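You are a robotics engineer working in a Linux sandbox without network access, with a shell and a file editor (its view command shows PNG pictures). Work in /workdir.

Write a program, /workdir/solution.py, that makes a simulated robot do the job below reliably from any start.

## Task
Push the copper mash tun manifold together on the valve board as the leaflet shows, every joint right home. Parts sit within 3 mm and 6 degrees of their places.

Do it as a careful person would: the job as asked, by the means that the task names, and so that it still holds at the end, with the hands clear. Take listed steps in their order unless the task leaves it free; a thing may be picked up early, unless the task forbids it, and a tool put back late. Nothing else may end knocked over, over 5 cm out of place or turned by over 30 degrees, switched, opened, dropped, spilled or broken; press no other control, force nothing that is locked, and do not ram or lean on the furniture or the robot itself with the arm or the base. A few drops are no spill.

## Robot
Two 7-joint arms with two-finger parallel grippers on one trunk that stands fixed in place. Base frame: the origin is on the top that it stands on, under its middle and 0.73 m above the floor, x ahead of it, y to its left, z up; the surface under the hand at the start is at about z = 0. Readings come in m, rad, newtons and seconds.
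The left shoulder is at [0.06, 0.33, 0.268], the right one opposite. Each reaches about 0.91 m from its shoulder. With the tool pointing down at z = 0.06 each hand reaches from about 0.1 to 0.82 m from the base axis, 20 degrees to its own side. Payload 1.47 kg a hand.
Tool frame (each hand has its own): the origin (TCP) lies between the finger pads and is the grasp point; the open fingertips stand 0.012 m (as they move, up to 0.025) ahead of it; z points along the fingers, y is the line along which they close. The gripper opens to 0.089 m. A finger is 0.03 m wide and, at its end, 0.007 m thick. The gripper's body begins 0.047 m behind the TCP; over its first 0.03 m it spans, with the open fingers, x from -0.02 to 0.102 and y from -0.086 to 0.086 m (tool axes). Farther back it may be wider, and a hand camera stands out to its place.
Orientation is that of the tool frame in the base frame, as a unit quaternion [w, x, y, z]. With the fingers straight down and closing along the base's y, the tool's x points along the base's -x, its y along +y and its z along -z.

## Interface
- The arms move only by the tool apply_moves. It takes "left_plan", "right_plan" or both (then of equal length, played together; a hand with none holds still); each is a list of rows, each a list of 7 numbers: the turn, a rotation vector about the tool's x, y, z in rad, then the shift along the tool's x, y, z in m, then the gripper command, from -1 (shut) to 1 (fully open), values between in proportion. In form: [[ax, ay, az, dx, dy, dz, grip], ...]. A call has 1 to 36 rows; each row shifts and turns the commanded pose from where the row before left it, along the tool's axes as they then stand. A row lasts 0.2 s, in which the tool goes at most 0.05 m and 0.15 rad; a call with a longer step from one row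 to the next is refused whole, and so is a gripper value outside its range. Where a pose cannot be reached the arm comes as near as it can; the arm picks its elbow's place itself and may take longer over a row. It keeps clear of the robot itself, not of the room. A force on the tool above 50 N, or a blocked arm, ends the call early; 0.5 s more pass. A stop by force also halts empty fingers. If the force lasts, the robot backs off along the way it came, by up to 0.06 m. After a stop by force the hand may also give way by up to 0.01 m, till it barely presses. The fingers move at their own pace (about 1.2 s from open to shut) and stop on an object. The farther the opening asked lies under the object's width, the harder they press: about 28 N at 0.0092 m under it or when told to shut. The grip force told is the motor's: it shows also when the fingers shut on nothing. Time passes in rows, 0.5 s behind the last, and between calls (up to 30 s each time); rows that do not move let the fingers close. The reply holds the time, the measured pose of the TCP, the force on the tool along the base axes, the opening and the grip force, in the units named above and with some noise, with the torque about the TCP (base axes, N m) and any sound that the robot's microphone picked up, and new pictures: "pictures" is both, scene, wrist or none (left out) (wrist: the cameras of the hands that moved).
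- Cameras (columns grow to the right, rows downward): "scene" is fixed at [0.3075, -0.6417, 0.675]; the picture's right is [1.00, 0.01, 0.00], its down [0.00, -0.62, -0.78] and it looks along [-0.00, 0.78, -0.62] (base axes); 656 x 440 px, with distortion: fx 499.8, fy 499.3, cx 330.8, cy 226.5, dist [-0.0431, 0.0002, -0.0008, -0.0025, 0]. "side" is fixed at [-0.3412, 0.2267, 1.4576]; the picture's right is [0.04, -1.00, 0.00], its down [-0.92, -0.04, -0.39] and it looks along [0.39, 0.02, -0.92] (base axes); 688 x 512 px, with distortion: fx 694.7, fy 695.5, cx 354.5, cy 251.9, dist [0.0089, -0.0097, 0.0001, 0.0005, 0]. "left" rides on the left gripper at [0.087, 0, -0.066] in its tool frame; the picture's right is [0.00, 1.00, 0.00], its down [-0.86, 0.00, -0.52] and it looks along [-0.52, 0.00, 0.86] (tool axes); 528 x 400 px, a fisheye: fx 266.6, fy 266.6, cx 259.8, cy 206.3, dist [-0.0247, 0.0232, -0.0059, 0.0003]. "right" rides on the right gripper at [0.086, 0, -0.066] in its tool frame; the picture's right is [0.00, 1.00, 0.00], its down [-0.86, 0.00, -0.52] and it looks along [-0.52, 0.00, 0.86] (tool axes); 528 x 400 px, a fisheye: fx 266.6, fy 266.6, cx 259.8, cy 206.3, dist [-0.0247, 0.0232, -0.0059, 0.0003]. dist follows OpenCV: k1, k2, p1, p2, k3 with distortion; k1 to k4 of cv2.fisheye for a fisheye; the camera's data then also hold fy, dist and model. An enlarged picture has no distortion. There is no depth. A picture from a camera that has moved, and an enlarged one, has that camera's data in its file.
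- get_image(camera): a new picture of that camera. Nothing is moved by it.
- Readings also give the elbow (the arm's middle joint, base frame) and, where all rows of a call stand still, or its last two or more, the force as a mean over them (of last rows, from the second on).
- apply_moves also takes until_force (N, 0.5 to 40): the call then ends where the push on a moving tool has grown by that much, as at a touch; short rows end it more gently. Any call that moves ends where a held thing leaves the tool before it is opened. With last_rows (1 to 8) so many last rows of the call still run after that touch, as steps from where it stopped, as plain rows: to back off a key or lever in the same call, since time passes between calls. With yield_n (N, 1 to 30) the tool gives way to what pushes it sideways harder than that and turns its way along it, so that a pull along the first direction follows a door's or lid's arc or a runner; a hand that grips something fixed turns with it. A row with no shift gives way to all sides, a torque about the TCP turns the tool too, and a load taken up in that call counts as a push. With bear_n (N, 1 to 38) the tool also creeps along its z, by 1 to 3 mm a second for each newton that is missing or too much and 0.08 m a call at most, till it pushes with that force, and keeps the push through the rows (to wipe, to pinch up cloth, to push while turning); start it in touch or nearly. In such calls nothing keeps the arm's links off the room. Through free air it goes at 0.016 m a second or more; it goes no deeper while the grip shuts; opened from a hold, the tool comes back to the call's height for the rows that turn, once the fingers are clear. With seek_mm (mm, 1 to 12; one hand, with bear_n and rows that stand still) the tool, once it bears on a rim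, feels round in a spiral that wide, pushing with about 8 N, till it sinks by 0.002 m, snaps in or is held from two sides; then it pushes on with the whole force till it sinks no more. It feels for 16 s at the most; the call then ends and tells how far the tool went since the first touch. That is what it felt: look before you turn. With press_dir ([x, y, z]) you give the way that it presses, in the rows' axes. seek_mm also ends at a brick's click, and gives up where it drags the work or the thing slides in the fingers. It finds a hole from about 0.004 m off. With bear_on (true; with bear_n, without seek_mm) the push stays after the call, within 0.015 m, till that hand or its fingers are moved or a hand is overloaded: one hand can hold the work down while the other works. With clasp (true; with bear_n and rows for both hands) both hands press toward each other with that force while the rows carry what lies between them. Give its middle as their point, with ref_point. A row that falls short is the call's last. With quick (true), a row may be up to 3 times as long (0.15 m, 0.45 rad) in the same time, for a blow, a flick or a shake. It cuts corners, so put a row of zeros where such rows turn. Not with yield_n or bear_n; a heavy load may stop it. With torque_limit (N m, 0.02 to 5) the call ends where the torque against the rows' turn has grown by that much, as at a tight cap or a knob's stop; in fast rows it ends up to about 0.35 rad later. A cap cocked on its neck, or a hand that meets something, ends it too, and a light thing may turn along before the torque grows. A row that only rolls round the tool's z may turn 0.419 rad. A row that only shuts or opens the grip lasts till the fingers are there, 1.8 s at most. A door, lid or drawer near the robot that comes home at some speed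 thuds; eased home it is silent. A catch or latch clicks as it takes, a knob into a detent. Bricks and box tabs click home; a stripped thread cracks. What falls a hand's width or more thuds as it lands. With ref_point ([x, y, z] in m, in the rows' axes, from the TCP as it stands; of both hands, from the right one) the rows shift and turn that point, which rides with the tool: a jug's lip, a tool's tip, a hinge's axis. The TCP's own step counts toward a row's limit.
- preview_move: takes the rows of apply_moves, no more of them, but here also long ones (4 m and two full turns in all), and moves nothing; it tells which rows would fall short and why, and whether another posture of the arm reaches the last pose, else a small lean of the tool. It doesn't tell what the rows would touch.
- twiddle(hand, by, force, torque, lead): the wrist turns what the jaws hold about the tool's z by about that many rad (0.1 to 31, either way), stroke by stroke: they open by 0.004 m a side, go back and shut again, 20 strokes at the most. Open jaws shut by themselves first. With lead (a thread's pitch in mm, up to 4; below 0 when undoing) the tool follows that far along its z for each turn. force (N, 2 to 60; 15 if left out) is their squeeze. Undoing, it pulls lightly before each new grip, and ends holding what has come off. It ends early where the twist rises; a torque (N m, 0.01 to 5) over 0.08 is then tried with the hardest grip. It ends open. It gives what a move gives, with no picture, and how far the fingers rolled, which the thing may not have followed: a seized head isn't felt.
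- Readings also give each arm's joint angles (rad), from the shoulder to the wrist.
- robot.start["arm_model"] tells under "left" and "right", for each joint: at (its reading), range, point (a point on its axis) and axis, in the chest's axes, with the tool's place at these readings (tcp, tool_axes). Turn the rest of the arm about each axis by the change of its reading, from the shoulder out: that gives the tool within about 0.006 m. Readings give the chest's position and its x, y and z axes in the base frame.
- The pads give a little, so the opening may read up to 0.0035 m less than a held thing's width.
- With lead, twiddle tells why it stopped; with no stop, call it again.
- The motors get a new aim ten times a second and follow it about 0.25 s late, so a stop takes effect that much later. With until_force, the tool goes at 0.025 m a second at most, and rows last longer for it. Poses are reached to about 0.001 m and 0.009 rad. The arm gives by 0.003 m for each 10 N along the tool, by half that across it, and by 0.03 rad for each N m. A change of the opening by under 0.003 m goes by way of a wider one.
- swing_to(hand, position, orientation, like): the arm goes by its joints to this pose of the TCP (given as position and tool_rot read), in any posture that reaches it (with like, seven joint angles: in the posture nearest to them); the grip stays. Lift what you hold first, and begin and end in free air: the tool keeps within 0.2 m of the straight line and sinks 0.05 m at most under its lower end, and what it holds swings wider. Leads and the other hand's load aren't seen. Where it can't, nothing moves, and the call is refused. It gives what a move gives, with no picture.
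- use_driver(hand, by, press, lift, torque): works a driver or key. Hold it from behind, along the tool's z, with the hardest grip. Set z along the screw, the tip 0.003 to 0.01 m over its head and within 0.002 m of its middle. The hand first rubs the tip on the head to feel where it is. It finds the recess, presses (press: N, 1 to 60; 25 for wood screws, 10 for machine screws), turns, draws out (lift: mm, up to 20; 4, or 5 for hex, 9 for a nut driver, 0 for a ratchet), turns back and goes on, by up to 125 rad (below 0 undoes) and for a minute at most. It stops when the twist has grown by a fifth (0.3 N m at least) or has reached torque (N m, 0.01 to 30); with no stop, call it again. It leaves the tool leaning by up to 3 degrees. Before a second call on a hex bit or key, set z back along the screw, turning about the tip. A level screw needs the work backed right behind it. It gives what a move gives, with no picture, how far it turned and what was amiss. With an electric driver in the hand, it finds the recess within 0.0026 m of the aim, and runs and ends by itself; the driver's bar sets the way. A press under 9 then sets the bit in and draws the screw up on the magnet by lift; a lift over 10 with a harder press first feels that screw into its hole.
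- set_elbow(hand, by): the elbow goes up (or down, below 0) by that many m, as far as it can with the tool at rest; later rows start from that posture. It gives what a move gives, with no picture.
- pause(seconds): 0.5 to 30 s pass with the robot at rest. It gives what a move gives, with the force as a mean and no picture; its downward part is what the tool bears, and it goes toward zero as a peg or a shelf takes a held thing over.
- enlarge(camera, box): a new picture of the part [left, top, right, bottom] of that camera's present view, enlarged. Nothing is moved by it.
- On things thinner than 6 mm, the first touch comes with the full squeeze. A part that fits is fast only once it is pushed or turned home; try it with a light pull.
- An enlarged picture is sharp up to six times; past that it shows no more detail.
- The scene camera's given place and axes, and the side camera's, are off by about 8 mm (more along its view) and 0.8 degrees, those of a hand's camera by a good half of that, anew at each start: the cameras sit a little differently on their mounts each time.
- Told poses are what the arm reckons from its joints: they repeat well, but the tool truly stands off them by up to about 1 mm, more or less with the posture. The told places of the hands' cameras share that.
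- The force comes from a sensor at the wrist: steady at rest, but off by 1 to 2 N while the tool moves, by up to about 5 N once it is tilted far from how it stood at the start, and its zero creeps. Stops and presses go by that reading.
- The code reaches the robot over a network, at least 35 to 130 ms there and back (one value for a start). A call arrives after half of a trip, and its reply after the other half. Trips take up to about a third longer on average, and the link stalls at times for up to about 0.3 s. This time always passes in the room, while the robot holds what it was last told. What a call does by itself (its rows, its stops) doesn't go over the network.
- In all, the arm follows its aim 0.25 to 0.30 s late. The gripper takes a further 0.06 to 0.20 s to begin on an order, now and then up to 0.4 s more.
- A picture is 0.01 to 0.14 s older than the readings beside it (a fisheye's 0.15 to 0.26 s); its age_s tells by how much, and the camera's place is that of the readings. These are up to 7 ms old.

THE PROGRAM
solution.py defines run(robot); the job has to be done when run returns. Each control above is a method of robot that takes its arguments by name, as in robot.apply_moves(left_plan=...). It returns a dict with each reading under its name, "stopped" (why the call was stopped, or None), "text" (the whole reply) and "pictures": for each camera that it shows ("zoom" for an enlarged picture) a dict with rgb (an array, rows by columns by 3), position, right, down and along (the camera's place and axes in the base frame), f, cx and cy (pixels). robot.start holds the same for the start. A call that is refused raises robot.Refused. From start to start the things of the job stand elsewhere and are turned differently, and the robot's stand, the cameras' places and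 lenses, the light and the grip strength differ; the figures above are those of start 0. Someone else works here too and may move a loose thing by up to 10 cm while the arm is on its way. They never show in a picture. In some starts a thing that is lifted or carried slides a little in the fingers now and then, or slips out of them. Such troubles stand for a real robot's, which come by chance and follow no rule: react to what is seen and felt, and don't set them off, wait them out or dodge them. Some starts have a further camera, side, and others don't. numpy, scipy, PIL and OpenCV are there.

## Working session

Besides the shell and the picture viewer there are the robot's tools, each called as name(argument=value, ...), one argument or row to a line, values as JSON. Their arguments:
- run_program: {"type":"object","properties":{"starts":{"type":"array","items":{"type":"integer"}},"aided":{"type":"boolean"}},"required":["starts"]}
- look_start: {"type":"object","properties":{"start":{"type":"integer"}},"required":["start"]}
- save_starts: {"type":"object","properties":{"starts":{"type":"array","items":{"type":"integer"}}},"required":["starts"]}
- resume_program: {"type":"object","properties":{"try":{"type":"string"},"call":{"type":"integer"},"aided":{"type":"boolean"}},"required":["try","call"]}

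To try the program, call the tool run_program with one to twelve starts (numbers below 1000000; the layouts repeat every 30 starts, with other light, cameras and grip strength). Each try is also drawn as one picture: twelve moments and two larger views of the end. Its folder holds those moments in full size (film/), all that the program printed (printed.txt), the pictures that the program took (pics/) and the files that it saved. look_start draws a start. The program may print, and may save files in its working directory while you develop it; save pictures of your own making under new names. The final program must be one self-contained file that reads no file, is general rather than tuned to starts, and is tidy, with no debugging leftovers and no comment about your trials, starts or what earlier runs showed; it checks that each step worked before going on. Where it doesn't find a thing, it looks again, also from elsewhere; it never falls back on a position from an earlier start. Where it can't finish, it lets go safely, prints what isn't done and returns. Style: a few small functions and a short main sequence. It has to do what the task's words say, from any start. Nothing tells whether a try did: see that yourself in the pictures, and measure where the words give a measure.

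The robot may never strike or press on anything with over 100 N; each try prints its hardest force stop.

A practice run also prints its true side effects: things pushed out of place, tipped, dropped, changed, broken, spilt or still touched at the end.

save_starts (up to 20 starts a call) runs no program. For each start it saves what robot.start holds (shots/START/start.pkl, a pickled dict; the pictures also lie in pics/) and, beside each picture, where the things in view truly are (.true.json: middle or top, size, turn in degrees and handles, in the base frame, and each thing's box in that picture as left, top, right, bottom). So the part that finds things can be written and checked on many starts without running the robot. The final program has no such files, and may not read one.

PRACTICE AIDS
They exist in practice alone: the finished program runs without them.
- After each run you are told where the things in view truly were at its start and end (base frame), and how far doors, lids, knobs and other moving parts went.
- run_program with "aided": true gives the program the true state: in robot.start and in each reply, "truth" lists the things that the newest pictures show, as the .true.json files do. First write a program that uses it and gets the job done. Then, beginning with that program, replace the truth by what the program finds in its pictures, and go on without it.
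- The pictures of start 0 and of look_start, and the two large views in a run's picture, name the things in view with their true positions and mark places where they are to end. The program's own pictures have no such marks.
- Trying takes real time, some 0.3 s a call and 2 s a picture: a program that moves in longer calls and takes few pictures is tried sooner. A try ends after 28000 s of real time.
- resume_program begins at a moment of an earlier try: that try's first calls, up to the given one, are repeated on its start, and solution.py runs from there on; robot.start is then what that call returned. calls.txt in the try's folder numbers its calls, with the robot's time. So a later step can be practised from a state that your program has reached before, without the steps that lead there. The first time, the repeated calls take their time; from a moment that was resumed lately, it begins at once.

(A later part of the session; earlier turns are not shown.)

```bash
cd /workdir && cat src/[0-9]*.py | sed -n 521,1040p
```

```text
    for patch in (labels == i for i in range(1, count)):
        low, high = sheet[patch].min(0), sheet[patch].max(0)
        if patch.sum() > 60 and np.percentile(red[patch], 80) > 0.45 and low[1] - BAND < view.eye[1] < high[1] + BAND:
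            spots.append(((low + high) / 2, norm(high - low)))
    return sorted(spots, key=lambda spot: -spot[1])


def find_mill(view):
    """The malt mill's wooden base with its window and its upright studs, or None if it is not under the camera."""
    sheet = plane((0.33, view.eye[1], 0.045), 0.25, 0.25, 0.003)
    red, _, known = colours(view, sheet)
    wood = (np.where(red > 0.2, 1, -1) * known).astype(np.float32)
    match, mill = search('mill', [flat(yaw=yaw) for yaw in circle(60)[:30]], [view], [wood], sheet)[0]
    window = np.all(abs(placed(inv(mill.T), sheet)[..., :2]) < (0.018, 0.038), 2)
    return mill if match > 1 and wood[window].mean() < 0.7 else None


def find_board(views):
    """The pale yellow board, if its edges bear it out. Its red valve handle tells which way round it lies."""
    sheet, handle = plane((0.33, 0, BOARD_TOP), 0.33, 0.75, 0.005), plane((0.077, 0.03, 0.04), 0.02, 0.03, 0.004)
    woods = [np.where((yellow > 0.15) & (red < 0.24), 1, -1) * known
             for red, yellow, known in (colours(view, sheet) for view in views)]
    for wood, view in product([np.clip(sum(woods), -1, 1)] + woods, views):
        board = search('board', [flat(yaw=yaw) for yaw in circle(120)[:60]], [view], [np.float32(wood)], sheet)[0][1]
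        refine(board, [view], PLANAR, reaches=(12, 10, 8, 6))
        askew = Thing('board', board.T)         # as the camera may be
        good, seen = refine(askew, [view], SPATIAL, reaches=(10, 8, 6, 4, 3))[0]
        ways = [board.T, board.T @ flat(*2 * CORNERS['board'].mean(0)[:2], 0, np.pi)]
        reds = [max(np.percentile(each.sample(each.logs, placed(T, handle)) @ (1, -2, 1), 90) for each in views)
                for T in ways]
        if good > max(0.7 * seen, 0.5) and max(reds) > 0.3:
            board.T = ways[np.argmax(reds)]
            refine(board, views, PLANAR, reaches=(6, 4, 3))
            return board
    return None


def find_leaflet(views, near):
    """The white sheet that leans on its stand behind a point, by the fall of light across its border."""
    def border(margin):
        foot = grid((-margin / 0.3,), np.linspace(-0.2, 0.2, 12))
        sides = grid(np.linspace(0.05, 0.9, 10), (-0.211 - margin, 0.211 + margin))
        return np.vstack([foot, sides]) @ [SHEET_TOP, Y]

    best = np.array([near[0] + 0.2, near[1], 0])
    for step, count in ((0.016, 8), (0.005, 3)):
        steps = np.arange(-count, count + 1) * step
        trials = [flat(x, y, 0, yaw) for x, y, yaw in best + grid(steps, steps, 4 * steps[abs(steps) < 0.06])]
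        inner, outer = (np.array([placed(T, border(margin)) for T in trials]) for margin in (-0.7 * step, 0.7 * step))
        score = 0
        for view in views:
            known = (view.sample(view.blind, inner, 1) | view.sample(view.blind, outer, 1)) == 0
            fall = (view.sample(view.logs, inner) - view.sample(view.logs, outer))[..., 2]
            score += np.sum(known * np.clip(fall, -0.2, 0.4), 1)
        T = trials[np.argmax(score)]
        best = np.array([*T[:2, 3], heading_of(T)])
    return Thing('leaflet', T)


# ---------------------------------------------------------------- arms

class Trouble(Exception):
    """A step did not work; the caller looks again and tries another way."""


class OutOfReach(Trouble):
    """The arm has no way there; no harm is done."""


class Arm:
    """One arm: its kinematics, its last readings, its motions and its hand camera."""

    def __init__(self, robot, name):
        model, chest = robot.start['arm_model'][name], np.array(robot.start['chest position'])
        self.robot, self.name, self.mount, self.grip = robot, name, np.zeros(6), 1.0
        self.rest, self.limits = np.array(model['at']), np.array(model['range'])
        self.pivots, self.spindles = np.array(model['point']) + chest, np.array(model['axis'])
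        self.tool = pose(np.array(model['tcp']) + chest, np.array(model['tool_axes']).T)
        self.base, self.side = self.pivots[0] * (1, 1, 0), np.sign(self.pivots[0, 1])
        self.still, self.wall, self.bumps = True, 0.0, 0
        self.cargo, self.width, self.origin = None, 0.0, None
        self.read(robot.start)
        self.aim = self.now
        self.fisheye = View(robot.start['pictures'][name], self.mount)
        self.lens = inv(self.now) @ self.fisheye.told

    def read(self, reply):
        w, x, y, z = reply[self.name + '_tool_rot']
        self.now = pose(reply[self.name + '_position'], Rotation.from_quat([x, y, z, w]).as_matrix())
        self.joints = np.array(reply[self.name + '_joint angles'])
        self.gap = reply[self.name + '_finger_gap']
        stopped = reply.get('stopped') or ''
        if stopped:
            self.aim = self.now
        if self.cargo and 'left the tool' in stopped:
            raise Trouble(f'the {self.cargo.kind} has slipped')
        return bool(stopped)

    def distance(self, point):
        return norm((point - self.base)[:2])

    def azimuth(self, point):
        return np.arctan2(*(point - self.base)[1::-1])

    def forward(self, joints):
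        R, t = np.eye(3), np.zeros(3)
        pivots, spindles = np.empty((7, 3)), np.empty((7, 3))
        for i in range(7):
            pivots[i], spindles[i] = R @ self.pivots[i] + t, R @ self.spindles[i]
            R = R @ turn(self.spindles[i] * (joints[i] - self.rest[i]))
            t = pivots[i] - R @ self.pivots[i]
        return pose(t, R) @ self.tool, pivots, spindles

    def solve(self, T, joints):
        """Joint angles for a pose, near the given ones and with the same swivel; None if out of reach."""
        joints = np.array(joints, float)
        for _ in range(20):
            now, pivots, spindles = self.forward(joints)
            miss = np.r_[T[:3, 3] - now[:3, 3], 0.3 * cv2.Rodrigues(T[:3, :3] @ now[:3, :3].T)[0].ravel()]
            if np.abs(miss).max() < 5e-4:
                joints[6] = (joints[6] + np.pi) % (2 * np.pi) - np.pi
                spare = np.minimum(joints - self.limits[:, 0], self.limits[:, 1] - joints)
                tucked = pivots[3, 1] < max(self.wall - 0.15, self.base[1] + 0.01)
                return joints if spare.min() > 0.09 and spare[6] > 0.2 and joints[3] > 0.75 and tucked else None
            J = np.vstack([np.cross(spindles, now[:3, 3] - pivots).T, 0.3 * spindles.T])
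            J[:, 2] = 0
            step = J.T @ np.linalg.solve(J @ J.T + 1e-4 * np.eye(6), miss)
            joints += step / max(1, np.abs(step).max() / 0.5)
        return None

    def posture(self, *poses):
        """An elbow-up posture for the first pose from which the others are reached too, or None."""
        wrist = placed(poses[0], -0.25 * UP)
        if not 0.1 < norm(wrist - self.pivots[0]) < 0.8:
            return None
        azimuth, sense = self.azimuth(wrist), np.sign(self.spindles[0, 2])
        roll = (sense * (azimuth - heading_of(poses[0])) + np.pi) % (2 * np.pi) - np.pi
        path = [np.array([sense * azimuth, 0.3, 0, 2.1, 0, 0.7, roll])]
        for T in poses:
            path.append(self.solve(T, path[-1]))
            if path[-1] is None or (len(path) > 2 and np.abs(path[-1] - path[-2]).max() > 1.2):
                return None
        return path[1]

    def route(self, *poses, joints=None):
        """Closely spaced poses that swings through the given ones pass, or None."""
        path, joints = [], self.joints if joints is None else joints
        for T in poses:
            goal = self.posture(T)
            if goal is None:
                return None
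            count = int(np.abs(goal - joints).max() / 0.13) + 1
            path += [self.forward(joints + (goal - joints) * (i + 1) / count)[0] for i in range(count)]
            joints = goal
        return path

    def rows(self, poses, step):
        rows, last = [], self.aim
        for T in poses:
            twist, shift = angles(last[:3, :3].T @ T[:3, :3]), last[:3, :3].T @ (T[:3, 3] - last[:3, 3])
            count = int(max(1, np.ceil(norm(shift) / step), np.ceil(norm(twist) / min(0.148, 40 * step))))
            rows += [[*(twist / count), *(turn(twist * i / count).T @ shift / count), self.grip] for i in range(count)]
            last = T
        return np.array(rows).tolist()

    def follows(self, *poses):
        """Whether the robot reckons that straight moves through the poses keep clear of its own body."""
        plan = {self.name + '_plan': self.rows(poses, 0.048)[:36]}
        return 'fall short' not in self.robot.preview_move(**plan)['text']

    def move(self, *poses, step=0.048, **options):
        """Straight moves through the poses. Tells whether they were ended early."""
        rows, self.still = self.rows(poses, step), False
        for i in range(0, len(rows), 36):
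            if self.read(self.robot.apply_moves(**{self.name + '_plan': rows[i:i + 36]}, **options)):
                return True
        self.aim = between(poses[-1], self.now, 0.3)
        return False

    def creep(self, *poses, step=0.002, **options):
        """A slow move, reckoned from the measured pose so that what the arm lags is made good."""
        self.aim = self.now
        return self.move(*poses, step=step, **options)

    def ease_to(self, T, **options):
        """Creep to a pose, and again while the joints' stiffness leaves the hand short of it."""
        for _ in range(3):
            if self.creep(T, step=0.001, **options) or apart(self.now, T) < 0.0004:
                return

    def swing_to(self, T, joints):
        """Go by the joints, which also clears what the commanded pose has run ahead. Tells if it was stopped."""
        x, y, z, w = Rotation.from_matrix(T[:3, :3]).as_quat()
        reply = self.robot.swing_to(hand=self.name, position=T[:3, 3].tolist(), orientation=[w, x, y, z],
                                    like=joints.tolist())
        self.still, stopped = False, self.read(reply)
        self.aim = self.now
        return stopped

    def swing(self, T):
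        """Swing to a pose and tell whether it was reached. An arm that meets something goes back."""
        before, joints = (self.now, self.joints), self.posture(T)
        try:
            stopped = self.swing_to(T, self.joints if joints is None else joints)
        except self.robot.Refused:
            return False
        if stopped:
            self.bumps += 1
            with suppress(self.robot.Refused):
                self.swing_to(*before)
            raise Trouble(f'the {self.name} arm met something')
        return self.is_at(T)

    def is_at(self, T):
        return apart(self.now, T) < 0.005 and angle_between(self.now, T) < 0.04

    def jaws(self, width):
        self.grip = float(np.clip(2 * width / FULL_OPENING - 1, -1, 1))
        self.read(self.robot.apply_moves(**{self.name + '_plan': [[0.0] * 6 + [self.grip]]}))

    def holds(self):
        return -0.0045 < self.gap - self.width < 0.003

    def carried(self):
        return [Thing(self.cargo.kind, self.now @ self.cargo.T)] if self.cargo else []

    def balls(self, T):
        """The room that the hand and its cargo take up at a pose."""
        cargo = [part_balls(self.cargo.kind, T @ self.cargo.T)] if self.cargo else []
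        return np.vstack([hand_balls(T, self.gap)] + cargo)

    def let_go(self):
        self.cargo, self.aim = None, self.now
        self.jaws(max(self.gap, self.width) + 0.008)
        self.move(over(self.aim))

    def settle(self):
        """Pictures are older than the readings, so the arm has to have stood still for a moment."""
        if not self.still:
            self.read(self.robot.pause(seconds=0.5))
        self.still = True

    def view(self, picture):
        return View(picture, self.mount, [placed(self.now, solid) for solid in hand_solids(self.gap)])

    def look(self):
        self.settle()
        return self.view(self.robot.get_image(camera=self.name)['pictures'][self.name])

    def zoom(self, point, size):
        """An enlargement of the hand camera's view, about so many metres wide around a point."""
        self.settle()
        whole = self.fisheye
        whole.told = self.now @ self.lens
        whole.correct(self.mount)
        half = np.clip(0.5 * size * whole.focal / norm(point - whole.eye), 44, 190)
        middle = np.clip(whole.pixels(point), half, np.array(whole.rgb.shape[1::-1]) - half)
        box = np.r_[middle - half, middle + half].astype(int).tolist()
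        return self.view(self.robot.enlarge(camera=self.name, box=box)['pictures']['zoom'])


# ---------------------------------------------------------------- the bench

# A step's part goes onto its host; its anchor is the last fitting before it, and -1 stands for the valve.
Step = namedtuple('Step', 'kind seat host anchor')
STEPS = [Step(kind, flat(-PITCH * i / 2, 0, AXIS - 0.0004), i - 1, max(i - 2 + i % 2, -1))
         for i, kind in enumerate(['tee', 'short pipe'] * 3 + ['elbow'])]
STEPS += [Step('drilled pipe', flat(-PITCH * i, 0.0895, AXIS, -np.pi / 2), 2 * i, 2 * i) for i in range(4)]
STEPS += [Step('stop end', flat(-PITCH * i, 0.159, AXIS, -np.pi / 2), 7 + i, 2 * i) for i in range(4)]


class Bench:
    """What is known of the room, and the moves through free air that keep clear of it."""

    def __init__(self, robot):
        self.both = self.arms = [Arm(robot, 'left'), Arm(robot, 'right')]
        self.board = self.leaflet = self.mill = None
        self.loose, self.fitted, self.busy = [], {}, self.both[0]
        self.misses, self.visits = [], []       # the hovering poses and the parts' places that this step has tried

    def on_board(self, kind, z=0.0):
        return Thing(kind, self.board.T @ flat(z=z))

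    def centre(self):
        return placed(self.board.T, CORNERS['board'].mean(0))

    def above_board(self, point, margin=0.0):
        return room(np.array([[*point[:2], 0, margin]]), [self.on_board('slab')]) < 0

    def seat(self, number):
        """Where the part of a step is pushed to: a little deeper into its joints than the drawing has it."""
        drawn = STEPS[number].seat
        return self.board.T @ shifted(drawn, OVERTRAVEL * (X + (-Y if drawn[1, 3] else Y)))

    def drift(self, number):
        """How far the part of a step lies from its seat."""
        return self.fitted[number].place - self.seat(number)[:3, 3] if number >= 0 else np.zeros(3)

    def slack(self, number, T):
        """How far a part at this pose stands out of the joints up to its anchor, how far aside and how far below."""
        seat = self.seat(number)
        return (seat[:3, 3] + self.drift(STEPS[number].anchor) - T[:3, 3]) @ seat[:3, :3]

    def in_joint(self, number, T):
        out, aside, below = self.slack(number, T)
        in_line = abs(aside) < 0.015 and abs(below) < 0.005 and T[:3, 0] @ self.seat(number)[:3, 0] > 0.95
        return in_line and -0.008 < out < DEPTH - 0.002

    def fault(self, number):
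        """How far a fitted part is from its place or from being home, whichever is worse."""
        return max(norm(self.drift(number)[:2]), self.slack(number, self.fitted[number].T)[0])

    def missing(self):
        return [number for number in range(len(STEPS)) if number not in self.fitted]

    def in_the_way(self, part, number):
        """Whether a part lies where that of a step has to go."""
        lane = [Thing(STEPS[number].kind, self.seat(number) @ flat(x)) for x in (0, -0.03)]
        return room(part_balls(part.kind, part.T), lane) < 0.02

    def is_last(self, number):
        return all(STEPS[other].host != number for other in self.fitted)

    def telling(self):
        """The steps whose parts can be measured: all but the pipes that are covered at both ends."""
        return [step for step in sorted(self.fitted) if self.is_last(step) or not STEPS[step].kind.endswith('pipe')]

    def in_sight(self, *without):
        """The known things that can hide a part or pass for one."""
        fixed = [self.leaflet, self.mill, self.on_board('valve'), self.on_board('stub', AXIS)]
        return [thing for thing in (*fixed, *self.loose, *self.fitted.values()) if thing and thing not in without]

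    def furniture(self):
        """The tall things. Nothing is known of the room behind the farthest thing that was seen."""
        things = [Thing('trunk', pose()), *(Thing('arm base', pose(arm.base)) for arm in self.both)]
        if self.leaflet:
            back = max([self.leaflet.place[0] + 0.2] + [part.place[0] + 0.09 for part in self.loose])
            things += [Thing('wall', flat(back)), Thing('wall', flat(0, self.both[0].wall, 0, np.pi / 2))]
        return things + [thing for thing in (self.leaflet, self.mill) if thing]

    def obstacles(self, *without):
        board = [self.on_board('slab'), self.on_board('strip')]
        return self.furniture() + self.in_sight(self.leaflet, self.mill, *without) + board

    def other(self, arm):
        return self.both[arm is self.both[0]]

    def travel(self, arm, goal):
        """Bring a hand to a pose in free air, after the other one has made room."""
        self.park(self.other(arm))
        self.busy = arm
        self.fly(arm, goal)

    def park(self, arm):
        berth = hand_pose((0.42, arm.base[1], 0.74), 0, 1.3)
        if apart(arm.now, berth) > 0.02:
            self.fly(arm, berth)

    def fly(self, arm, goal):
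        if arm.now[2, 3] < min(HOVER, goal[2, 3]) - 0.01:
            arm.move(backed(arm.aim, min(HOVER, goal[2, 3]) - arm.aim[2, 3]))
        if arm.is_at(goal):
            return
        things, ends = self.furniture() + [Thing('table', flat(z=0.1))], [arm.now, goal]
        margin = min(0.02, *(room(arm.balls(T), things) - 0.004 for T in ends))
        middle = at_height(between(*ends, 0.5), max(arm.now[2, 3], goal[2, 3]) + 0.03)
        gates = [hand_pose((0.33, T[1, 3], z), heading_of(S)) for z, T, S in product((0.2, 0.36), ends, ends)]
        fronts = [hand_pose(arm.base + (0.28, 0, 0.22), heading_of(T) - arm.azimuth(T[:3, 3])) for T in ends]
        detours = [[], [middle], *([gate] for gate in gates + fronts), fronts, [at_height(T, 0.36) for T in ends]]
        clear = (detour for detour in detours
                 if (path := arm.route(*detour, goal)) and all(room(arm.balls(T), things) > margin for T in path))
        if not any(all(arm.swing(T) for T in detour + [goal]) for detour in islice(clear, 2)):
            self.misses.append((arm, goal))
            raise OutOfReach(f'the {arm.name} hand cannot get there')

    def strain(self, arm, T):
        """What it costs to work with this arm there rather than with the nearer one at an easy distance."""
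        own, other = (each.distance(placed(T, -0.2 * UP)) for each in (arm, self.other(arm)))
        return 0.4 * (arm is not self.arms[0]) + 6 * max(0.25 - own, own - 0.56, 0) + 10 * max(0.23 - other, 0)

    def setbacks(self, arm, T):
        """A cost for going again to a hovering pose that has not led anywhere in this step."""
        return sum(0.6 + 0.6 * (arm is other) for other, S in self.misses
                   if apart(T, S) < 0.025 and angle_between(T, S) < 0.4)

    def station(self, eye, heading, arms):
        """Put a hand's camera at a place, looking down. Gives the arm, or None if it cannot be done."""
        for arm, swerve, lean in product(arms, (0, 0.5, -0.5), (0.27, 0.55, 0)):
            T = hand_pose((0, 0, 0), heading(arm) + swerve, lean)
            T = shifted(T, eye - (T @ arm.lens)[:3, 3])
            if arm.posture(T) is not None and room(arm.balls(T), self.furniture()) > 0.025:
                with suppress(OutOfReach):
                    self.travel(arm, T)
                    return arm
        return None

    def find_board(self):
        """Find the board from high up; gives the views."""
        for x, y in ((0.36, 0.2), (0.3, 0.3), (0.38, 0.1)):
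            views = [arm.look() for arm in self.both
                     if self.station((x, arm.side * y, 0.45), lambda arm: -arm.side * np.pi / 2, [arm])]
            if board := views and find_board(views):
                self.move_board(board)
                return views
        raise Trouble('the valve board is not in sight')

    def move_board(self, board):
        for part in self.fitted.values():
            part.T = board.T @ inv(self.board.T) @ part.T
        self.board = board

    def track_board(self, arm):
        """The board lies loose, so its place is checked before each use."""
        board = Thing('board', self.board.T)
        good, seen = refine(board, [arm.look()], PLANAR, self.in_sight(), (8, 6, 4, 3, 2, 1.5, 1.2))[0]
        if good < 0.6 * seen or apart(board.T, self.board.T) > 0.005:
            self.misses.append((arm, arm.now))
            raise Trouble('the board is no longer where it was')
        self.move_board(board)

    def calibrate(self, arm):
        """Learn how a hand's camera sits on its mount, from the board's edges as the hand turns over two places."""
        views, centre, near = [], self.centre(), arm is self.arms[0]
        toward = np.copysign(1, arm.base[1] - centre[1])
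        for along, z in ((0.12, 0.14), (-0.1, 0.25)) if near else ((0.19, 0.14), (0.1, 0.25)):
            place = np.array([centre[0] - 0.01, centre[1] + toward * along, z])
            for swerve in np.array([-2.35, -0.8, 0.8, 2.35]) * (-1 if views else 1):
                with suppress(OutOfReach):
                    self.travel(arm, hand_pose(place, arm.azimuth(place) + swerve))
                    views.append(arm.look())
        if len(views) < 4:
            raise Trouble(f'the {arm.name} camera cannot be checked against the board')
        board, freedom = (self.board, PLANAR) if near else (Thing('board', self.board.T), SLIDING)
        refine(board, views, freedom, self.in_sight(), (12, 10, 8, 6, 4, 3, 2, 2, 1.5, 1.5), arm.mount)

    def sort_out(self, views, point, reach):
        """Add the unknown parts near a point to the loose ones; gives them."""
        found, ground = [], BOARD_TOP * self.above_board(point)
        point = np.r_[point[:2], np.clip(point[2], ground + SOCKET, 0.04)]
        while len(found) < 6 and (part := recognise(views, point, reach, self.in_sight())):
            found.append(part)
            self.loose.append(part)
        return found

    def scan(self, x, y):
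        """Bring the list of loose parts up to date for a band across the table."""
        arms = self.arms if abs(y - self.arms[0].base[1]) < 0.5 else self.arms[::-1]
        arm = self.station(np.array([x, y, 0.4]), lambda arm: np.copysign(np.pi / 2, y - arm.base[1]), arms)
        if not arm:
            return
        view = arm.look()
        self.mill = self.mill or find_mill(view)
        elsewhere = [part for part in self.loose if abs(part.place[1] - y) > BAND]
        self.loose = elsewhere[:]
        for middle, length in copper_spots(view, self.in_sight()):
            self.sort_out([arm.zoom(middle, length + 0.08)], middle, length / 2)
        self.loose = [part for part in self.loose if part in elsewhere or abs(part.place[1] - y) < BAND + 0.02]

    def survey(self, x=0.33, shift=0.0):
        for offset in (0.5, 0.3, 0.1, -0.1, -0.3, -0.5):
            self.scan(x, self.centre()[1] + self.arms[0].side * offset + shift)

    def hover_over(self, point):
        """Bring a hand to where its camera has a close look at a point; gives the arm and a second such pose."""
        options = []
        for arm, heading, lean in product(self.arms, circle(12), (0, 0.3, 0.6, 0.9, -0.3, -0.55)):
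            T = hand_pose(point, heading, lean)
            T = T @ flat(z=(HOVER - point[2]) / T[2, 2])
            outside = self.above_board(point) and not self.above_board((T @ arm.lens)[:3, 3], -0.01)
            cost = max(lean, -2 * lean) + 0.05 * angle_between(arm.now, T) + self.strain(arm, T) + 0.5 * outside
            options.append((cost, arm, T))
        for _, arm, T in sorted(options, key=lambda option: option[0]):
            for second in (T @ flat(y=0.06), T @ flat(y=-0.06)):
                free = min(room(arm.balls(S), self.furniture()) for S in (T, second))
                if free > 0.015 and arm.posture(T, second) is not None and not self.setbacks(arm, T):
                    with suppress(OutOfReach):
                        self.travel(arm, T)
                        return arm, second
        raise Trouble('no camera gets near enough')

    def measure(self, number):
        """Find a fitted part's exact place from close above it. One that has left its joint counts as loose again."""
        part = self.fitted[number]
        for _ in range(3):
            arm = self.hover_over(placed(part.T, -0.4 * nose(part.kind) * X))[0]
            self.track_board(arm)
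            if seen := confirmed(part, arm.zoom(part.place, 2 * SPAN[part.kind] + 0.06), self.in_sight(), astray=0.012):
                break
            self.misses.append((arm, arm.now))
        if self.is_last(number) and not (seen and self.in_joint(number, part.T)):
            self.loose.append(self.fitted.pop(number))
            raise Trouble(f'the {part.kind} is not in its joint')
        if not seen:
            raise Trouble(f'a fitted {part.kind} is not where it should be')

    def examine(self, part):
        """Recognise a loose part and those that touch it afresh from two close views; gives it, or None if gone."""
        self.visits.append(part.place)
        arm, second = self.hover_over(part.place)
        views = [arm.zoom(part.place, SPAN[part.kind] + 0.12)]
        arm.move(second)
        views.append(arm.zoom(part.place, SPAN[part.kind] + 0.12))
        self.loose = [other for other in self.loose if room(part_balls(other.kind, other.T), [part]) > 0.002]
        found = self.sort_out(views, np.r_[part.place[:2], part.bottom + SOCKET], SPAN[part.kind] / 2 + 0.015)
        alike = [each for each in found if each.kind == part.kind]
        same = min(alike, key=lambda each: apart(each.T, part.T), default=None)
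        if same and self.lies_ready(same):
            same.T = flat(*same.place[:2], BOARD_TOP + RADIUS[same.kind], heading_of(same.T))
            refine(same, views, PLANAR, self.in_sight(same), (1.5, 1, 0.8))
        return same

    def tries(self, part):
        return sum(norm(part.place - place) < 0.025 for place in self.visits)

    def lies_ready(self, part):
        """Whether a part lies flat on the board, off the strip."""
        flat_out = flat(*part.place[:2], BOARD_TOP + RADIUS[part.kind], heading_of(part.T))
        level = part.tilt < 0.0025 / SPAN[part.kind] + 0.01 and apart(part.T, flat_out) < 0.005
        off_strip = room(part_balls(part.kind, flat_out), [self.on_board('strip')]) > 0
        return level and off_strip and self.above_board(part.place)
```

```bash
cd /workdir && cat src/[0-9]*.py | sed -n 1041,1540p
```

```text
# ---------------------------------------------------------------- gripping and moving parts
# A grip closes at a point of the part, either square to a round leg or along a fixed axis.
# Each part's first grip is the one that leaves its joint free.

Grip = namedtuple('Grip', 'cost point axis round width')
ACROSS, OFFSET = LEG + SOCKET, (LEG - SOCKET) / 2
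GRIPS = {
    'tee': [Grip(0, OFFSET * Y, Y, False, ACROSS), Grip(0.3, 0 * X, X, False, 2 * LEG)]
    + [Grip(0.3, 0.005 * Y, UP, False, 2 * SOCKET)]
    + [Grip(0.6, 0.031 * leg, leg, True, 2 * SOCKET) for leg in (X, -X, Y)],
    'elbow': [Grip(0, 0.01 * leg + OFFSET * other, other, False, ACROSS) for leg, other in ((X, Y), (Y, X))]
    + [Grip(0.3, 0.007 * (X + Y), UP, False, 2 * SOCKET)]
    + [Grip(0.3, OFFSET * (X + Y), unit(X - Y), False, 2 ** 0.5 * ACROSS)]
    + [Grip(0.6, 0.031 * leg, leg, True, 2 * SOCKET) for leg in (X, Y)],
    'short pipe': [Grip(20 * abs(at), at * X, X, True, 2 * PIPE) for at in (-0.012, 0, 0.012, -0.024, 0.024)]
    + [Grip(0.4 + 30 * abs(at), at * Y, X, False, 0.0456) for at in (0, 0.008, -0.008)],
    'drilled pipe': [Grip(10 * abs(at), at * X, X, True, 2 * PIPE)
                     for at in (0.03, 0, -0.03, 0.05, -0.05, 0.07, -0.07)],
    'stop end': [Grip(40 * abs(at), at * X, X, True, 2 * SOCKET) for at in (0, 0.008, -0.008)]
    + [Grip(0.4 + 30 * abs(at), at * Y, X, False, 0.0216) for at in (0, 0.008, -0.008)]
    + [Grip(0.8 + abs(skew), at * X, unit(X + skew * Y), True, 2 * SOCKET)
       for at in (0.012, -0.012) for skew in (0, 0.3, -0.3)],
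}
LEANS = (0, 0.3, -0.3, 0.55, -0.55, -0.7, 0.8, 1.05)
Hold = namedtuple('Hold', 'cost arm T width opening')


def gripping_pose(part, grip, sense, lean):
    """The hand's pose for a grip, with the pads' lower corner a little below the point gripped."""
    axis = part.T[:3, :3] @ grip.axis
    y = sense * (unit(np.cross(UP + 1e-6 * Y, axis)) if grip.round else axis)
    z = unit(y * y[2] - UP)
    R = np.column_stack([np.cross(y, z), y, z]) @ turn(lean * Y)
    depth = 0.0085 if part.kind in FITTINGS or lean else 0.0075
    inward = min(0.015, 0.5 * depth / max(abs(np.sin(lean)), 1e-6))
    upward = (depth - inward * abs(np.sin(lean))) / np.cos(lean)
    on_pad = (np.sign(lean) * (inward - 0.015), 0, fingertip(grip.width) - upward)
    return pose(placed(part.T, grip.point) - R @ on_pad, R)


def way_down(T):
    return [backed(T, rise) for rise in (0, 0.015, 0.03, 0.06, 0.09, 0.12)]


def reaches(arm, *poses):
    return arm.posture(over(poses[0]), *poses) is not None


def holds(bench, part, grips, leans, *without):
    """The ways in which a hand can come down on a part and grip it, the best first."""
    things, options = bench.obstacles(part, *without), []
    floor = Thing('table', flat(z=max(0, part.bottom - 0.001)))
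    for grip, sense, lean in product(grips, (1, -1), leans):
        if not grip.round and abs(part.T[2, :3] @ grip.axis) > 0.6:
            continue
        T = gripping_pose(part, grip, sense, lean)
        for spare, least in ((0.012, 0.005), (0.006, 0.001)):
            free = min(room(hand_balls(S, grip.width + spare), things) for S in way_down(T))
            if free > least and room(hand_balls(T, grip.width + spare), [floor, part]) > 0.001:
                cost = grip.cost + 0.8 * abs(lean) + 2 * abs(T[2, 1]) + 0.002 / spare + 0.002 / free
                options += [Hold(cost + bench.strain(arm, T) + bench.setbacks(arm, over(T)),
                                 arm, T, grip.width, grip.width + spare) for arm in bench.arms]
                break
    return (hold for hold in sorted(options, key=lambda hold: hold.cost) if reaches(hold.arm, hold.T))


def make_sure(arm, *poses):
    if not arm.follows(*poses):
        raise OutOfReach(f'the {arm.name} arm would meet the robot itself')


def descend(arm, T, feeling=True):
    if arm.move(T, **({'until_force': 6} if feeling else {})) or not arm.is_at(T):
        raise Trouble('the hand met something on its way down')


def grasp(bench, part, hold):
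    """Grip a part after a last look at it, and note how it sits in the hand."""
    arm, relative, on_board = hold.arm, inv(part.T) @ hold.T, bench.above_board(part.place)
    bench.travel(arm, over(hold.T))
    bench.misses.append((arm, over(hold.T)))
    if on_board:
        bench.track_board(arm)
    arm.grip = 2 * hold.opening / FULL_OPENING - 1
    make_sure(arm, hold.T)
    arm.grip = 2 * max(hold.opening, 0.05) / FULL_OPENING - 1
    descend(arm, backed(hold.T, 0.05), feeling=not on_board)
    view, expected = arm.zoom(part.place, 2 * SPAN[part.kind] + 0.03), part.place
    share = 0.68 if part.kind == 'drilled pipe' else 0.55       # long sides still match when it has moved lengthwise
    if not confirmed(part, view, bench.in_sight(), share=share):
        raise Trouble(f'the {part.kind} does not lie as it seemed to')
    if not on_board:            # its height is uncertain, and one view tells nothing along the line of sight
        sight = unit(expected - view.eye)
        part.T = shifted(part.T, (expected - part.place) @ sight * sight)
    arm.jaws(hold.opening)
    T = part.T @ relative
    arm.creep(backed(T, 0.024), step=0.01)
    arm.creep(T, step=0.004, until_force=5)
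    if apart(arm.now, T) > (0.003 if on_board else 0.006):       # a tray's edge leaves room for a shallow grip
        raise Trouble('a finger landed on something')
    arm.jaws(hold.width - 0.012)
    off = inv(T) @ arm.now       # the jaws centre the part between them; the rest of the arm's error stays
    off = pose(off[:3, 3] * (1, 0, 1), turn(angles(off[:3, :3]) * Y))
    arm.width, arm.origin = hold.width, arm.now
    if not arm.holds():
        arm.let_go()
        raise Trouble(f'the fingers missed the {part.kind}')
    arm.cargo = Thing(part.kind, inv(relative @ off))


def release(bench, arm):
    """Let go of the cargo where it is and draw back."""
    bench.loose += arm.carried()
    arm.let_go()


def pick_up(bench, part, hold):
    """Grip a loose part and raise it a little, unless something holds it down."""
    arm = hold.arm
    grasp(bench, part, hold)
    bench.loose.remove(part)
    arm.creep(backed(arm.origin, 0.004))
    if arm.move(backed(arm.origin, 0.02), step=0.005, until_force=5):
        arm.move(arm.origin, step=0.004)
        release(bench, arm)
        raise Trouble('the part does not come up with the hand')


def carry(bench, arm, goal):
    """Take the cargo to a pose, low and at an easy pace where the way allows, so that a fall would do no harm."""
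    things, ends = bench.obstacles(), [arm.now, goal]
    hang = max(T[2, 3] - arm.balls(T)[:, 2:].dot((1, -1)).min() for T in ends)
    for height in hang + np.array([0.062, 0.09, 0.13]):
        start, end = (backed(T, max(height - T[2, 3], 0)) for T in ends)
        path = [at_height(T, height) for T in arm.route(end, joints=arm.solve(start, arm.joints)) or ()]
        sweep = (between(*pair, share) for pair in pairwise([start] + path) for share in (0.25, 0.5, 0.75, 1))
        free = path and all(room(arm.balls(T), things) > 0.004 for T in sweep)
        if free and arm.posture(*path) is not None and arm.follows(start, *path, goal):
            if arm.move(start) or arm.move(*path, step=0.035) or not arm.is_at(path[-1]):
                raise Trouble(f'the {arm.name} hand was held up on its way')
            break
    else:
        bench.travel(arm, over(goal))
        make_sure(arm, goal)
    descend(arm, goal)


def resting_places(bench, part, number):
    """Free places on the board where a part can lie flat till its step comes, the nearest to its seat first."""
    things, places = [thing for thing in bench.obstacles(part) if thing.kind not in ('slab', 'strip')], []
    seat, sooner = bench.seat(number), [step for step in bench.missing() if step < number]
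    for x, y, yaw in grid([*np.arange(-6, 1) * PITCH / 2, 0.047, 0.08, 0.115], (0.062, 0.115, 0.155), circle(4)):
        T = bench.board.T @ flat(x, y, RADIUS[part.kind], yaw)
        balls = part_balls(part.kind, T)
        free = room(balls, things) > 0.01 and not any(bench.in_the_way(Thing(part.kind, T), step) for step in sooner)
        if free and room(balls * (1, 1, 0, 0), [bench.on_board('strip', -BOARD_TOP)]) > 0.004:
            places.append((3 * apart(T, seat) + 0.4 * angle_between(T, seat), Thing(part.kind, T)))
    return [place for _, place in sorted(places, key=lambda place: place[0])]


def laying_pose(bench, part, hold, rest):
    """The hand's pose that lays a held part at a pose of rest, and how far the part then drops; or None."""
    relative = inv(part.T) @ hold.T
    bottom = Thing(part.kind, rest).bottom
    lowest = min(bottom, hand_balls(rest @ relative, hold.opening)[:, 2:].dot((1, -1)).min())
    T = shifted(rest @ relative, (BOARD_TOP - lowest) * UP)
    if T[2, 2] > -0.42 or not reaches(hold.arm, T):
        return None
    things = [thing for thing in bench.obstacles(part) if thing.kind != 'slab']
    balls = [np.vstack([hand_balls(S, hold.opening), part_balls(part.kind, S @ inv(relative))]) for S in way_down(T)]
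    return (T, bottom - lowest) if min(room(each, things) for each in balls) > 0.003 else None


def plan_fetch(bench, part, number):
    """The best grip on a part and the hand's pose that lays it flat where it can be taken to its seat; or None.

    A part that stands or leans may be let go with a share of its tilt left, so that it topples flat.
    """
    places, options = resting_places(bench, part, number), []
    onward = cache(lambda place: getattr(plan_join(bench, place, number, part), 'cost', 5))
    hinge = part.tilt * unit(np.cross(UP, part.T[:3, 2])) @ part.T[:3, :3]
    for hold in islice(holds(bench, part, GRIPS[part.kind], LEANS), 24):
        for share, place in product((0, 0.3, 0.6) if part.tilt > 0.3 else (0,), places):
            cost = hold.cost + 3 * share * part.tilt
            if any(option[0] < cost + 1.4 for option in options):
                break
            if laying := laying_pose(bench, part, hold, place.T @ pose(rotation=turn(share * hinge))):
                T, drop = laying
                options.append((cost + 300 * drop + bench.setbacks(hold.arm, over(T)) + onward(place), hold, T))
    return min(options, key=lambda option: option[0])[1:] if options else None


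def fetch(bench, part, hold, T):
    """Carry a part to the board and lay it down there."""
    arm = hold.arm
    pick_up(bench, part, hold)
    carry(bench, arm, backed(T, 0.015))
    arm.move(shifted(T, -0.008 * UP), step=0.002, until_force=3)
    release(bench, arm)


def put_back(bench, arm):
    """Set the cargo down where it came from, or else right below the hand; feel the way in either case."""
    with suppress(Trouble):
        carry(bench, arm, backed(arm.origin, 0.015))
    with suppress(Trouble):
        home = arm.is_at(backed(arm.origin, 0.015))
        arm.move(shifted(arm.origin, -0.003 * UP) if home else at_height(arm.now, 0.02), step=0.003, until_force=4)
    release(bench, arm)


def pushing_pose(part, way, heading, lean):
    """Shut fingers just behind a part, with their tips at the height of its middle."""
    T = hand_pose((0, 0, 0), heading, lean)
    balls = hand_balls(T, 0)[:, :3]
    tips = balls[balls[:, 2] < balls[:, 2].min() + 0.012]
    T = shifted(T, part.place - (*tips.mean(0)[:2], tips[:, 2].min() + 0.001))
    behind = (placed(part.T, CORNERS[part.kind]) @ way).min() - ((tips + T[:3, 3]) @ way).max()
    return shifted(T, (behind - 0.006) * way)


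def plan_shove(bench, part):
    """An arm and its path that push a part out to where it can be gripped, by the shortest free way; or None."""
    things, shares = bench.obstacles(part), np.linspace(0, 1, 7)
    snug = min(room(part_balls(part.kind, part.T), things), 0) - 0.001
    for dearest, length, bearing in product((1.6, 3), (0.025, 0.05, 0.09, 0.13), heading_of(part.T) + circle(8)):
        way = turn(bearing * UP) @ X
        end = Thing(part.kind, shifted(part.T, length * way))
        if (not 0.08 < end.place[0] < 0.55
                or any(room(part_balls(part.kind, between(part.T, end.T, share)), things) < snug for share in shares)
                or all(hold.cost > dearest for hold in holds(bench, end, GRIPS[part.kind], LEANS, part))):
            continue
        for aside, lean, skew, side in product((0, 0.007, -0.007), LEANS[:-1], (0, 0.25, -0.25, 0.5, -0.5), circle(4)):
            start = shifted(pushing_pose(part, way, bearing + side + skew, lean), aside * np.cross(UP, way))
            goal = shifted(start, (length + 0.006) * way)
            path = way_down(start) + [between(start, goal, share) for share in shares] + way_down(goal)
            for arm in bench.arms if all(room(hand_balls(T, 0), things) > 0.002 for T in path) else ():
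                if not bench.setbacks(arm, over(start)) and reaches(arm, start, goal):
                    return arm, start, goal
    return None


def shove(bench, part, arm, start, goal):
    """Push a part along the table with shut fingers."""
    way = unit((goal - start)[:3, 3])
    bench.travel(arm, over(start))
    bench.misses.append((arm, over(start)))
    arm.jaws(0)
    make_sure(arm, start, goal)
    descend(arm, start)
    arm.move(goal, step=0.004, until_force=8)
    part.T = shifted(part.T, max((arm.now - start)[:3, 3] @ way - 0.006, 0) * way)
    clear = shifted(arm.aim, -0.004 * way)
    arm.move(clear, over(clear))
    arm.jaws(0.05)


# ---------------------------------------------------------------- joining

# A joint has little play, so the part comes at it askew, hooks its leading edge and then straightens.
# Rows: how far its nose is past the mouth (mm), how far aside (mm), how far turned (degrees).
HOOK = np.array([(-8, 3, 20), (-3.6, 3, 20), (-1.6, 2.5, 20), (-1.6, -1.4, 20),
                 (1.6, -1.4, 12), (4.6, -0.7, 0), (8, 0, 0)])
Joining = namedtuple('Joining', 'cost lie hold side')
SAG = pose((0, 0, -0.0004), turn(-0.047 * Y))       # of a short pipe that is held at one end only


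def mouth_of(bench, number):
    """Where the joint for a step begins, as its host truly lies; its axes are those of the step's seat."""
    step = STEPS[number]
    mouth = step.seat @ flat(nose(step.kind) - DEPTH)
    host = bench.fitted[step.host].T @ inv(STEPS[step.host].seat) if step.host in bench.fitted else bench.board.T
    return flat(*(host @ mouth)[:2, 3], BOARD_TOP + mouth[2, 3], heading_of(bench.seat(number)))


def standoff(bench, number):
    """Where a part is held while it is measured against its joint."""
    return mouth_of(bench, number) @ flat(-0.016 - nose(STEPS[number].kind), 0, 0.012)


def entry(bench, number, side):
    """The poses that take a part into its joint's mouth."""
    kind, mouth = STEPS[number].kind, mouth_of(bench, number)
    aside = side if kind.endswith('pipe') else -side
    return [mouth @ flat(past, aside * off, 0, side * yaw) @ flat(-nose(kind))
            for past, off, yaw in HOOK * (1e-3, 1e-3, np.pi / 180)]


def plan_join(bench, part, number, *without):
    """For a part that lies on the board: which way round it goes in, the grip, and the side to come from; or None."""
    home, things, options = mouth_of(bench, number) @ flat(DEPTH - nose(part.kind)), bench.obstacles(part, *without), []
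    host = bench.fitted.get(STEPS[number].host)
    others = [thing for thing in bench.in_sight(part, host, *without) if thing.kind != 'stub']
    leeway = {side: min(room(part_balls(part.kind, T), others) for T in entry(bench, number, side)) for side in (1, -1)}
    sides = [side for side in sorted(leeway, key=lambda side: -min(leeway[side], 0.01)) if leeway[side] > 0.002]
    for lie in part.lies():
        for hold in holds(bench, Thing(part.kind, lie), GRIPS[part.kind][:1], (0, 0.25, 0.5, -0.25), part, *without):
            relative = inv(lie) @ hold.T
            blind = 0.8 * (relative[0, 0] < 0) - 2 * min(hold.T[2, 0], 0)      # the camera had better see the joint
            cost = hold.cost + bench.strain(hold.arm, home @ relative) + blind + 0.1 * angle_between(lie, home)
            for side in sides if all(cost < option.cost for option in options) else ():
                poses = [T @ relative for T in [standoff(bench, number), *entry(bench, number, side), home]]
                if min(room(hand_balls(T, hold.opening), things) for T in poses) > 0.0015 and reaches(hold.arm, *poses):
                    options.append(Joining(cost, lie, hold, side))
                    break
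    return options[-1] if options else None


def line_up(bench, arm, number):
    """Hold the cargo before its joint and measure both in one picture, unless the cargo hides the joint."""
    carry(bench, arm, backed(standoff(bench, number) @ inv(arm.cargo.T), 0.008))
    arm.creep(standoff(bench, number) @ inv(arm.cargo.T), step=0.01)
    view, part = arm.zoom(mouth_of(bench, number)[:3, 3], 0.13), arm.carried()[0]
    if not confirmed(part, view, bench.in_sight(), SLIDING) or apart(part.T, arm.carried()[0].T) > 0.0025:
        raise Trouble(f'the {part.kind} has slid in the fingers')
    host = bench.fitted.get(STEPS[number].host) or bench.on_board('stub', AXIS)
    if arm.cargo.T[0, 0] > 0 and not confirmed(host, view, bench.in_sight() + [part], astray=0.006):
        raise Trouble('the joint is not where it should be')


def hook_in(bench, arm, number, side):
    """Feel the cargo into its joint. Where it catches, back out the same way."""
    path = [T @ inv(arm.cargo.T) for T in entry(bench, number, side)]
    arm.creep(shifted(path[0], 0.004 * UP), step=0.004)
    arm.creep(path[0])
    if arm.creep(*path[1:], step=0.0012, until_force=6):
        reached = min(range(len(path)), key=lambda i: apart(path[i], arm.now))
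        arm.move(*path[max(reached - 1, 0)::-1], step=0.002)
        raise Trouble(f'the {arm.cargo.kind} catches on the rim')


def push_home(bench, arm, number):
    """Push the cargo along its seat's line to the end of its joint, let go, and measure how it lies."""
    seat, anchor = bench.seat(number), STEPS[number].anchor
    try:
        arm.ease_to(seat @ flat(max(bench.drift(anchor) @ seat[:3, 0], 0)) @ inv(arm.cargo.T), until_force=6)
    finally:
        part = arm.carried()[0]
        bench.fitted[number] = Thing(part.kind, flat(*part.place[:2], seat[2, 3], heading_of(part.T)))
        arm.let_go()
    if part.kind == 'short pipe':
        bench.fitted[number].T = bench.fitted[number].T @ SAG
    if anchor >= 0:
        bench.measure(anchor)
    bench.measure(number)


def join(bench, part, number, joining):
    """Take a part from the board and push it onto its joint."""
    arm, part.T = joining.hold.arm, joining.lie
    if number > 0 and part.T[:3, 0] @ joining.hold.T[:3, 0] < 0:
        bench.measure(STEPS[number].host)
    pick_up(bench, part, joining.hold)
    line_up(bench, arm, number)
    hook_in(bench, arm, number, joining.side)
    push_home(bench, arm, number)


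def put_right(bench, number, tolerance):
    """Measure a fitted part; if it is off, take hold of it where it lies and push it home. Tells whether it was off."""
    bench.measure(number)
    if bench.fault(number) < tolerance:
        return False
    while (anchor := STEPS[number].anchor) >= 0 and bench.drift(anchor) @ bench.seat(number)[:3, 0] > 0.001:
        number = anchor         # it has given way and taken the part along
    part = bench.fitted[number]
    grips = GRIPS[part.kind][-1:] if part.kind in FITTINGS else GRIPS[part.kind][:1]
    pipes = [other for other in bench.fitted.values() if other.kind.endswith('pipe')]
    hold = next(holds(bench, part, grips, (0, 0.25, -0.25, 0.5), *pipes), None)
    if not hold:
        raise Trouble(f'no grip on a fitted {part.kind} is free')
    grasp(bench, part, hold)
    push_home(bench, hold.arm, number)
    return True


# ---------------------------------------------------------------- the job

ATTEMPTS, BUMPS = 25, 3             # without a further part being fitted; in all
ROUGH, FINE = 0.003, 0.0015         # the faults that are put up with on the way and at the end


def next_part(bench, number):
    """The loose part for a step that is nearest to hand; the table is searched anew if none is known."""
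    kind, seat = STEPS[number].kind, bench.seat(number)
    for x, shift in ((0.33, 0), (0.25, 0.1), (0.42, -0.1), (None, None)):
        if parts := [part for part in bench.loose if part.kind == kind]:
            costs = [apart(part.T, seat) - bench.above_board(part.place) + 0.2 * bench.tries(part) for part in parts]
            return parts[np.argmin(costs)]
        if x:
            bench.survey(x, shift)
    raise Trouble(f'no loose {kind} is in sight')


def bring_on(bench, sought, number):
    """Bring a part one stage on toward a step's seat: out into the open, onto the board, or into its joint."""
    part, due = bench.examine(sought), number == bench.missing()[0]
    if not part:
        print(f'The {sought.kind} is not where it was seen.')
        if bench.tries(sought) == 1:
            bench.scan(0.3, sought.place[1])
    elif joined := due and [T for T in part.lies() if bench.in_joint(number, T)]:
        bench.loose.remove(part)
        bench.fitted[number] = Thing(part.kind, flat(*part.place[:2], bench.seat(number)[2, 3], heading_of(joined[0])))
    elif way := due and bench.lies_ready(part) and plan_join(bench, part, number):
        join(bench, part, number, way)
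    elif way := plan_fetch(bench, part, number):
        fetch(bench, part, *way)
    elif way := plan_shove(bench, part):
        shove(bench, part, *way)
    else:
        raise OutOfReach(f'no grip on the {part.kind} is free')


def advance(bench, attempts):
    """Do the next thing that the manifold needs. Tells whether it is whole and was found true all over."""
    missing = bench.missing()
    if not missing:
        return not any([put_right(bench, number, FINE + 0.0001 * min(attempts, 5)) for number in bench.telling()])
    if crooked := [number for number in bench.telling() if bench.fault(number) > ROUGH]:
        put_right(bench, crooked[0], ROUGH)
        return False
    part = next_part(bench, missing[0])
    strays = [other for other in bench.loose if other is not part and bench.in_the_way(other, missing[0])]
    if strays:
        uses = [step for step in missing if STEPS[step].kind == strays[0].kind]
        bring_on(bench, strays[0], (uses or missing)[-1])
    else:
        bring_on(bench, part, missing[0])
    return False


def empty_hand(bench, arm):
    """Set down what a hand still holds after a setback."""
    cargo, arm.cargo = arm.cargo, None
    if cargo:
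        arm.move(arm.aim, arm.aim, arm.aim)
        if arm.holds():
            arm.cargo = cargo
            put_back(bench, arm)
        else:
            arm.let_go()


def recover(bench):
    """After a setback, look afresh at everything near the place where it happened."""
    place = bench.busy.now[:3, 3]
    at_board = bench.above_board(place, 0.025)
    empty_hand(bench, bench.busy)
    if at_board:
        bench.find_board()
    bench.scan(0.33, place[1])
    for number in bench.telling() if at_board else ():
        bench.measure(number)


def prepare(bench):
    bench.leaflet = find_leaflet(bench.find_board(), bench.centre())
    bench.arms = sorted(bench.arms, key=lambda arm: arm.distance(bench.centre()))
    for arm in bench.both:
        arm.wall = bench.centre()[1] + ELBOW_ROOM
    bench.calibrate(bench.arms[0])
    try:
        bench.calibrate(bench.arms[1])
    except Trouble:
        bench.arms = bench.arms[:1]
    bench.survey()


def assemble(bench, failures):
    most, attempts = 0, 0
    while attempts < ATTEMPTS and sum(arm.bumps for arm in bench.both) < BUMPS:
        try:
            if advance(bench, attempts):
                return
        except failures as trouble:
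            print(f'With {len(bench.fitted)} parts fitted: {trouble}.')
            with suppress(*failures):
                recover(bench)
        attempts += 1
        if len(bench.fitted) > most:
            most, attempts, bench.misses, bench.visits = len(bench.fitted), 0, [], []
    raise Trouble('the next part could not be fitted' if most < len(STEPS) else 'the manifold could not be set true')


def run(robot):
    bench, failures = Bench(robot), (Trouble, robot.Refused)
    try:
        prepare(bench)
        assemble(bench, failures)
        print('The manifold is together, with every part measured at its place.')
    except failures as trouble:
        print(f'Not done: {trouble}. Still to be fitted: {[STEPS[number].kind for number in bench.missing()]}.')
    for arm in bench.both:
        with suppress(*failures):
            empty_hand(bench, arm)
            bench.park(arm)
```

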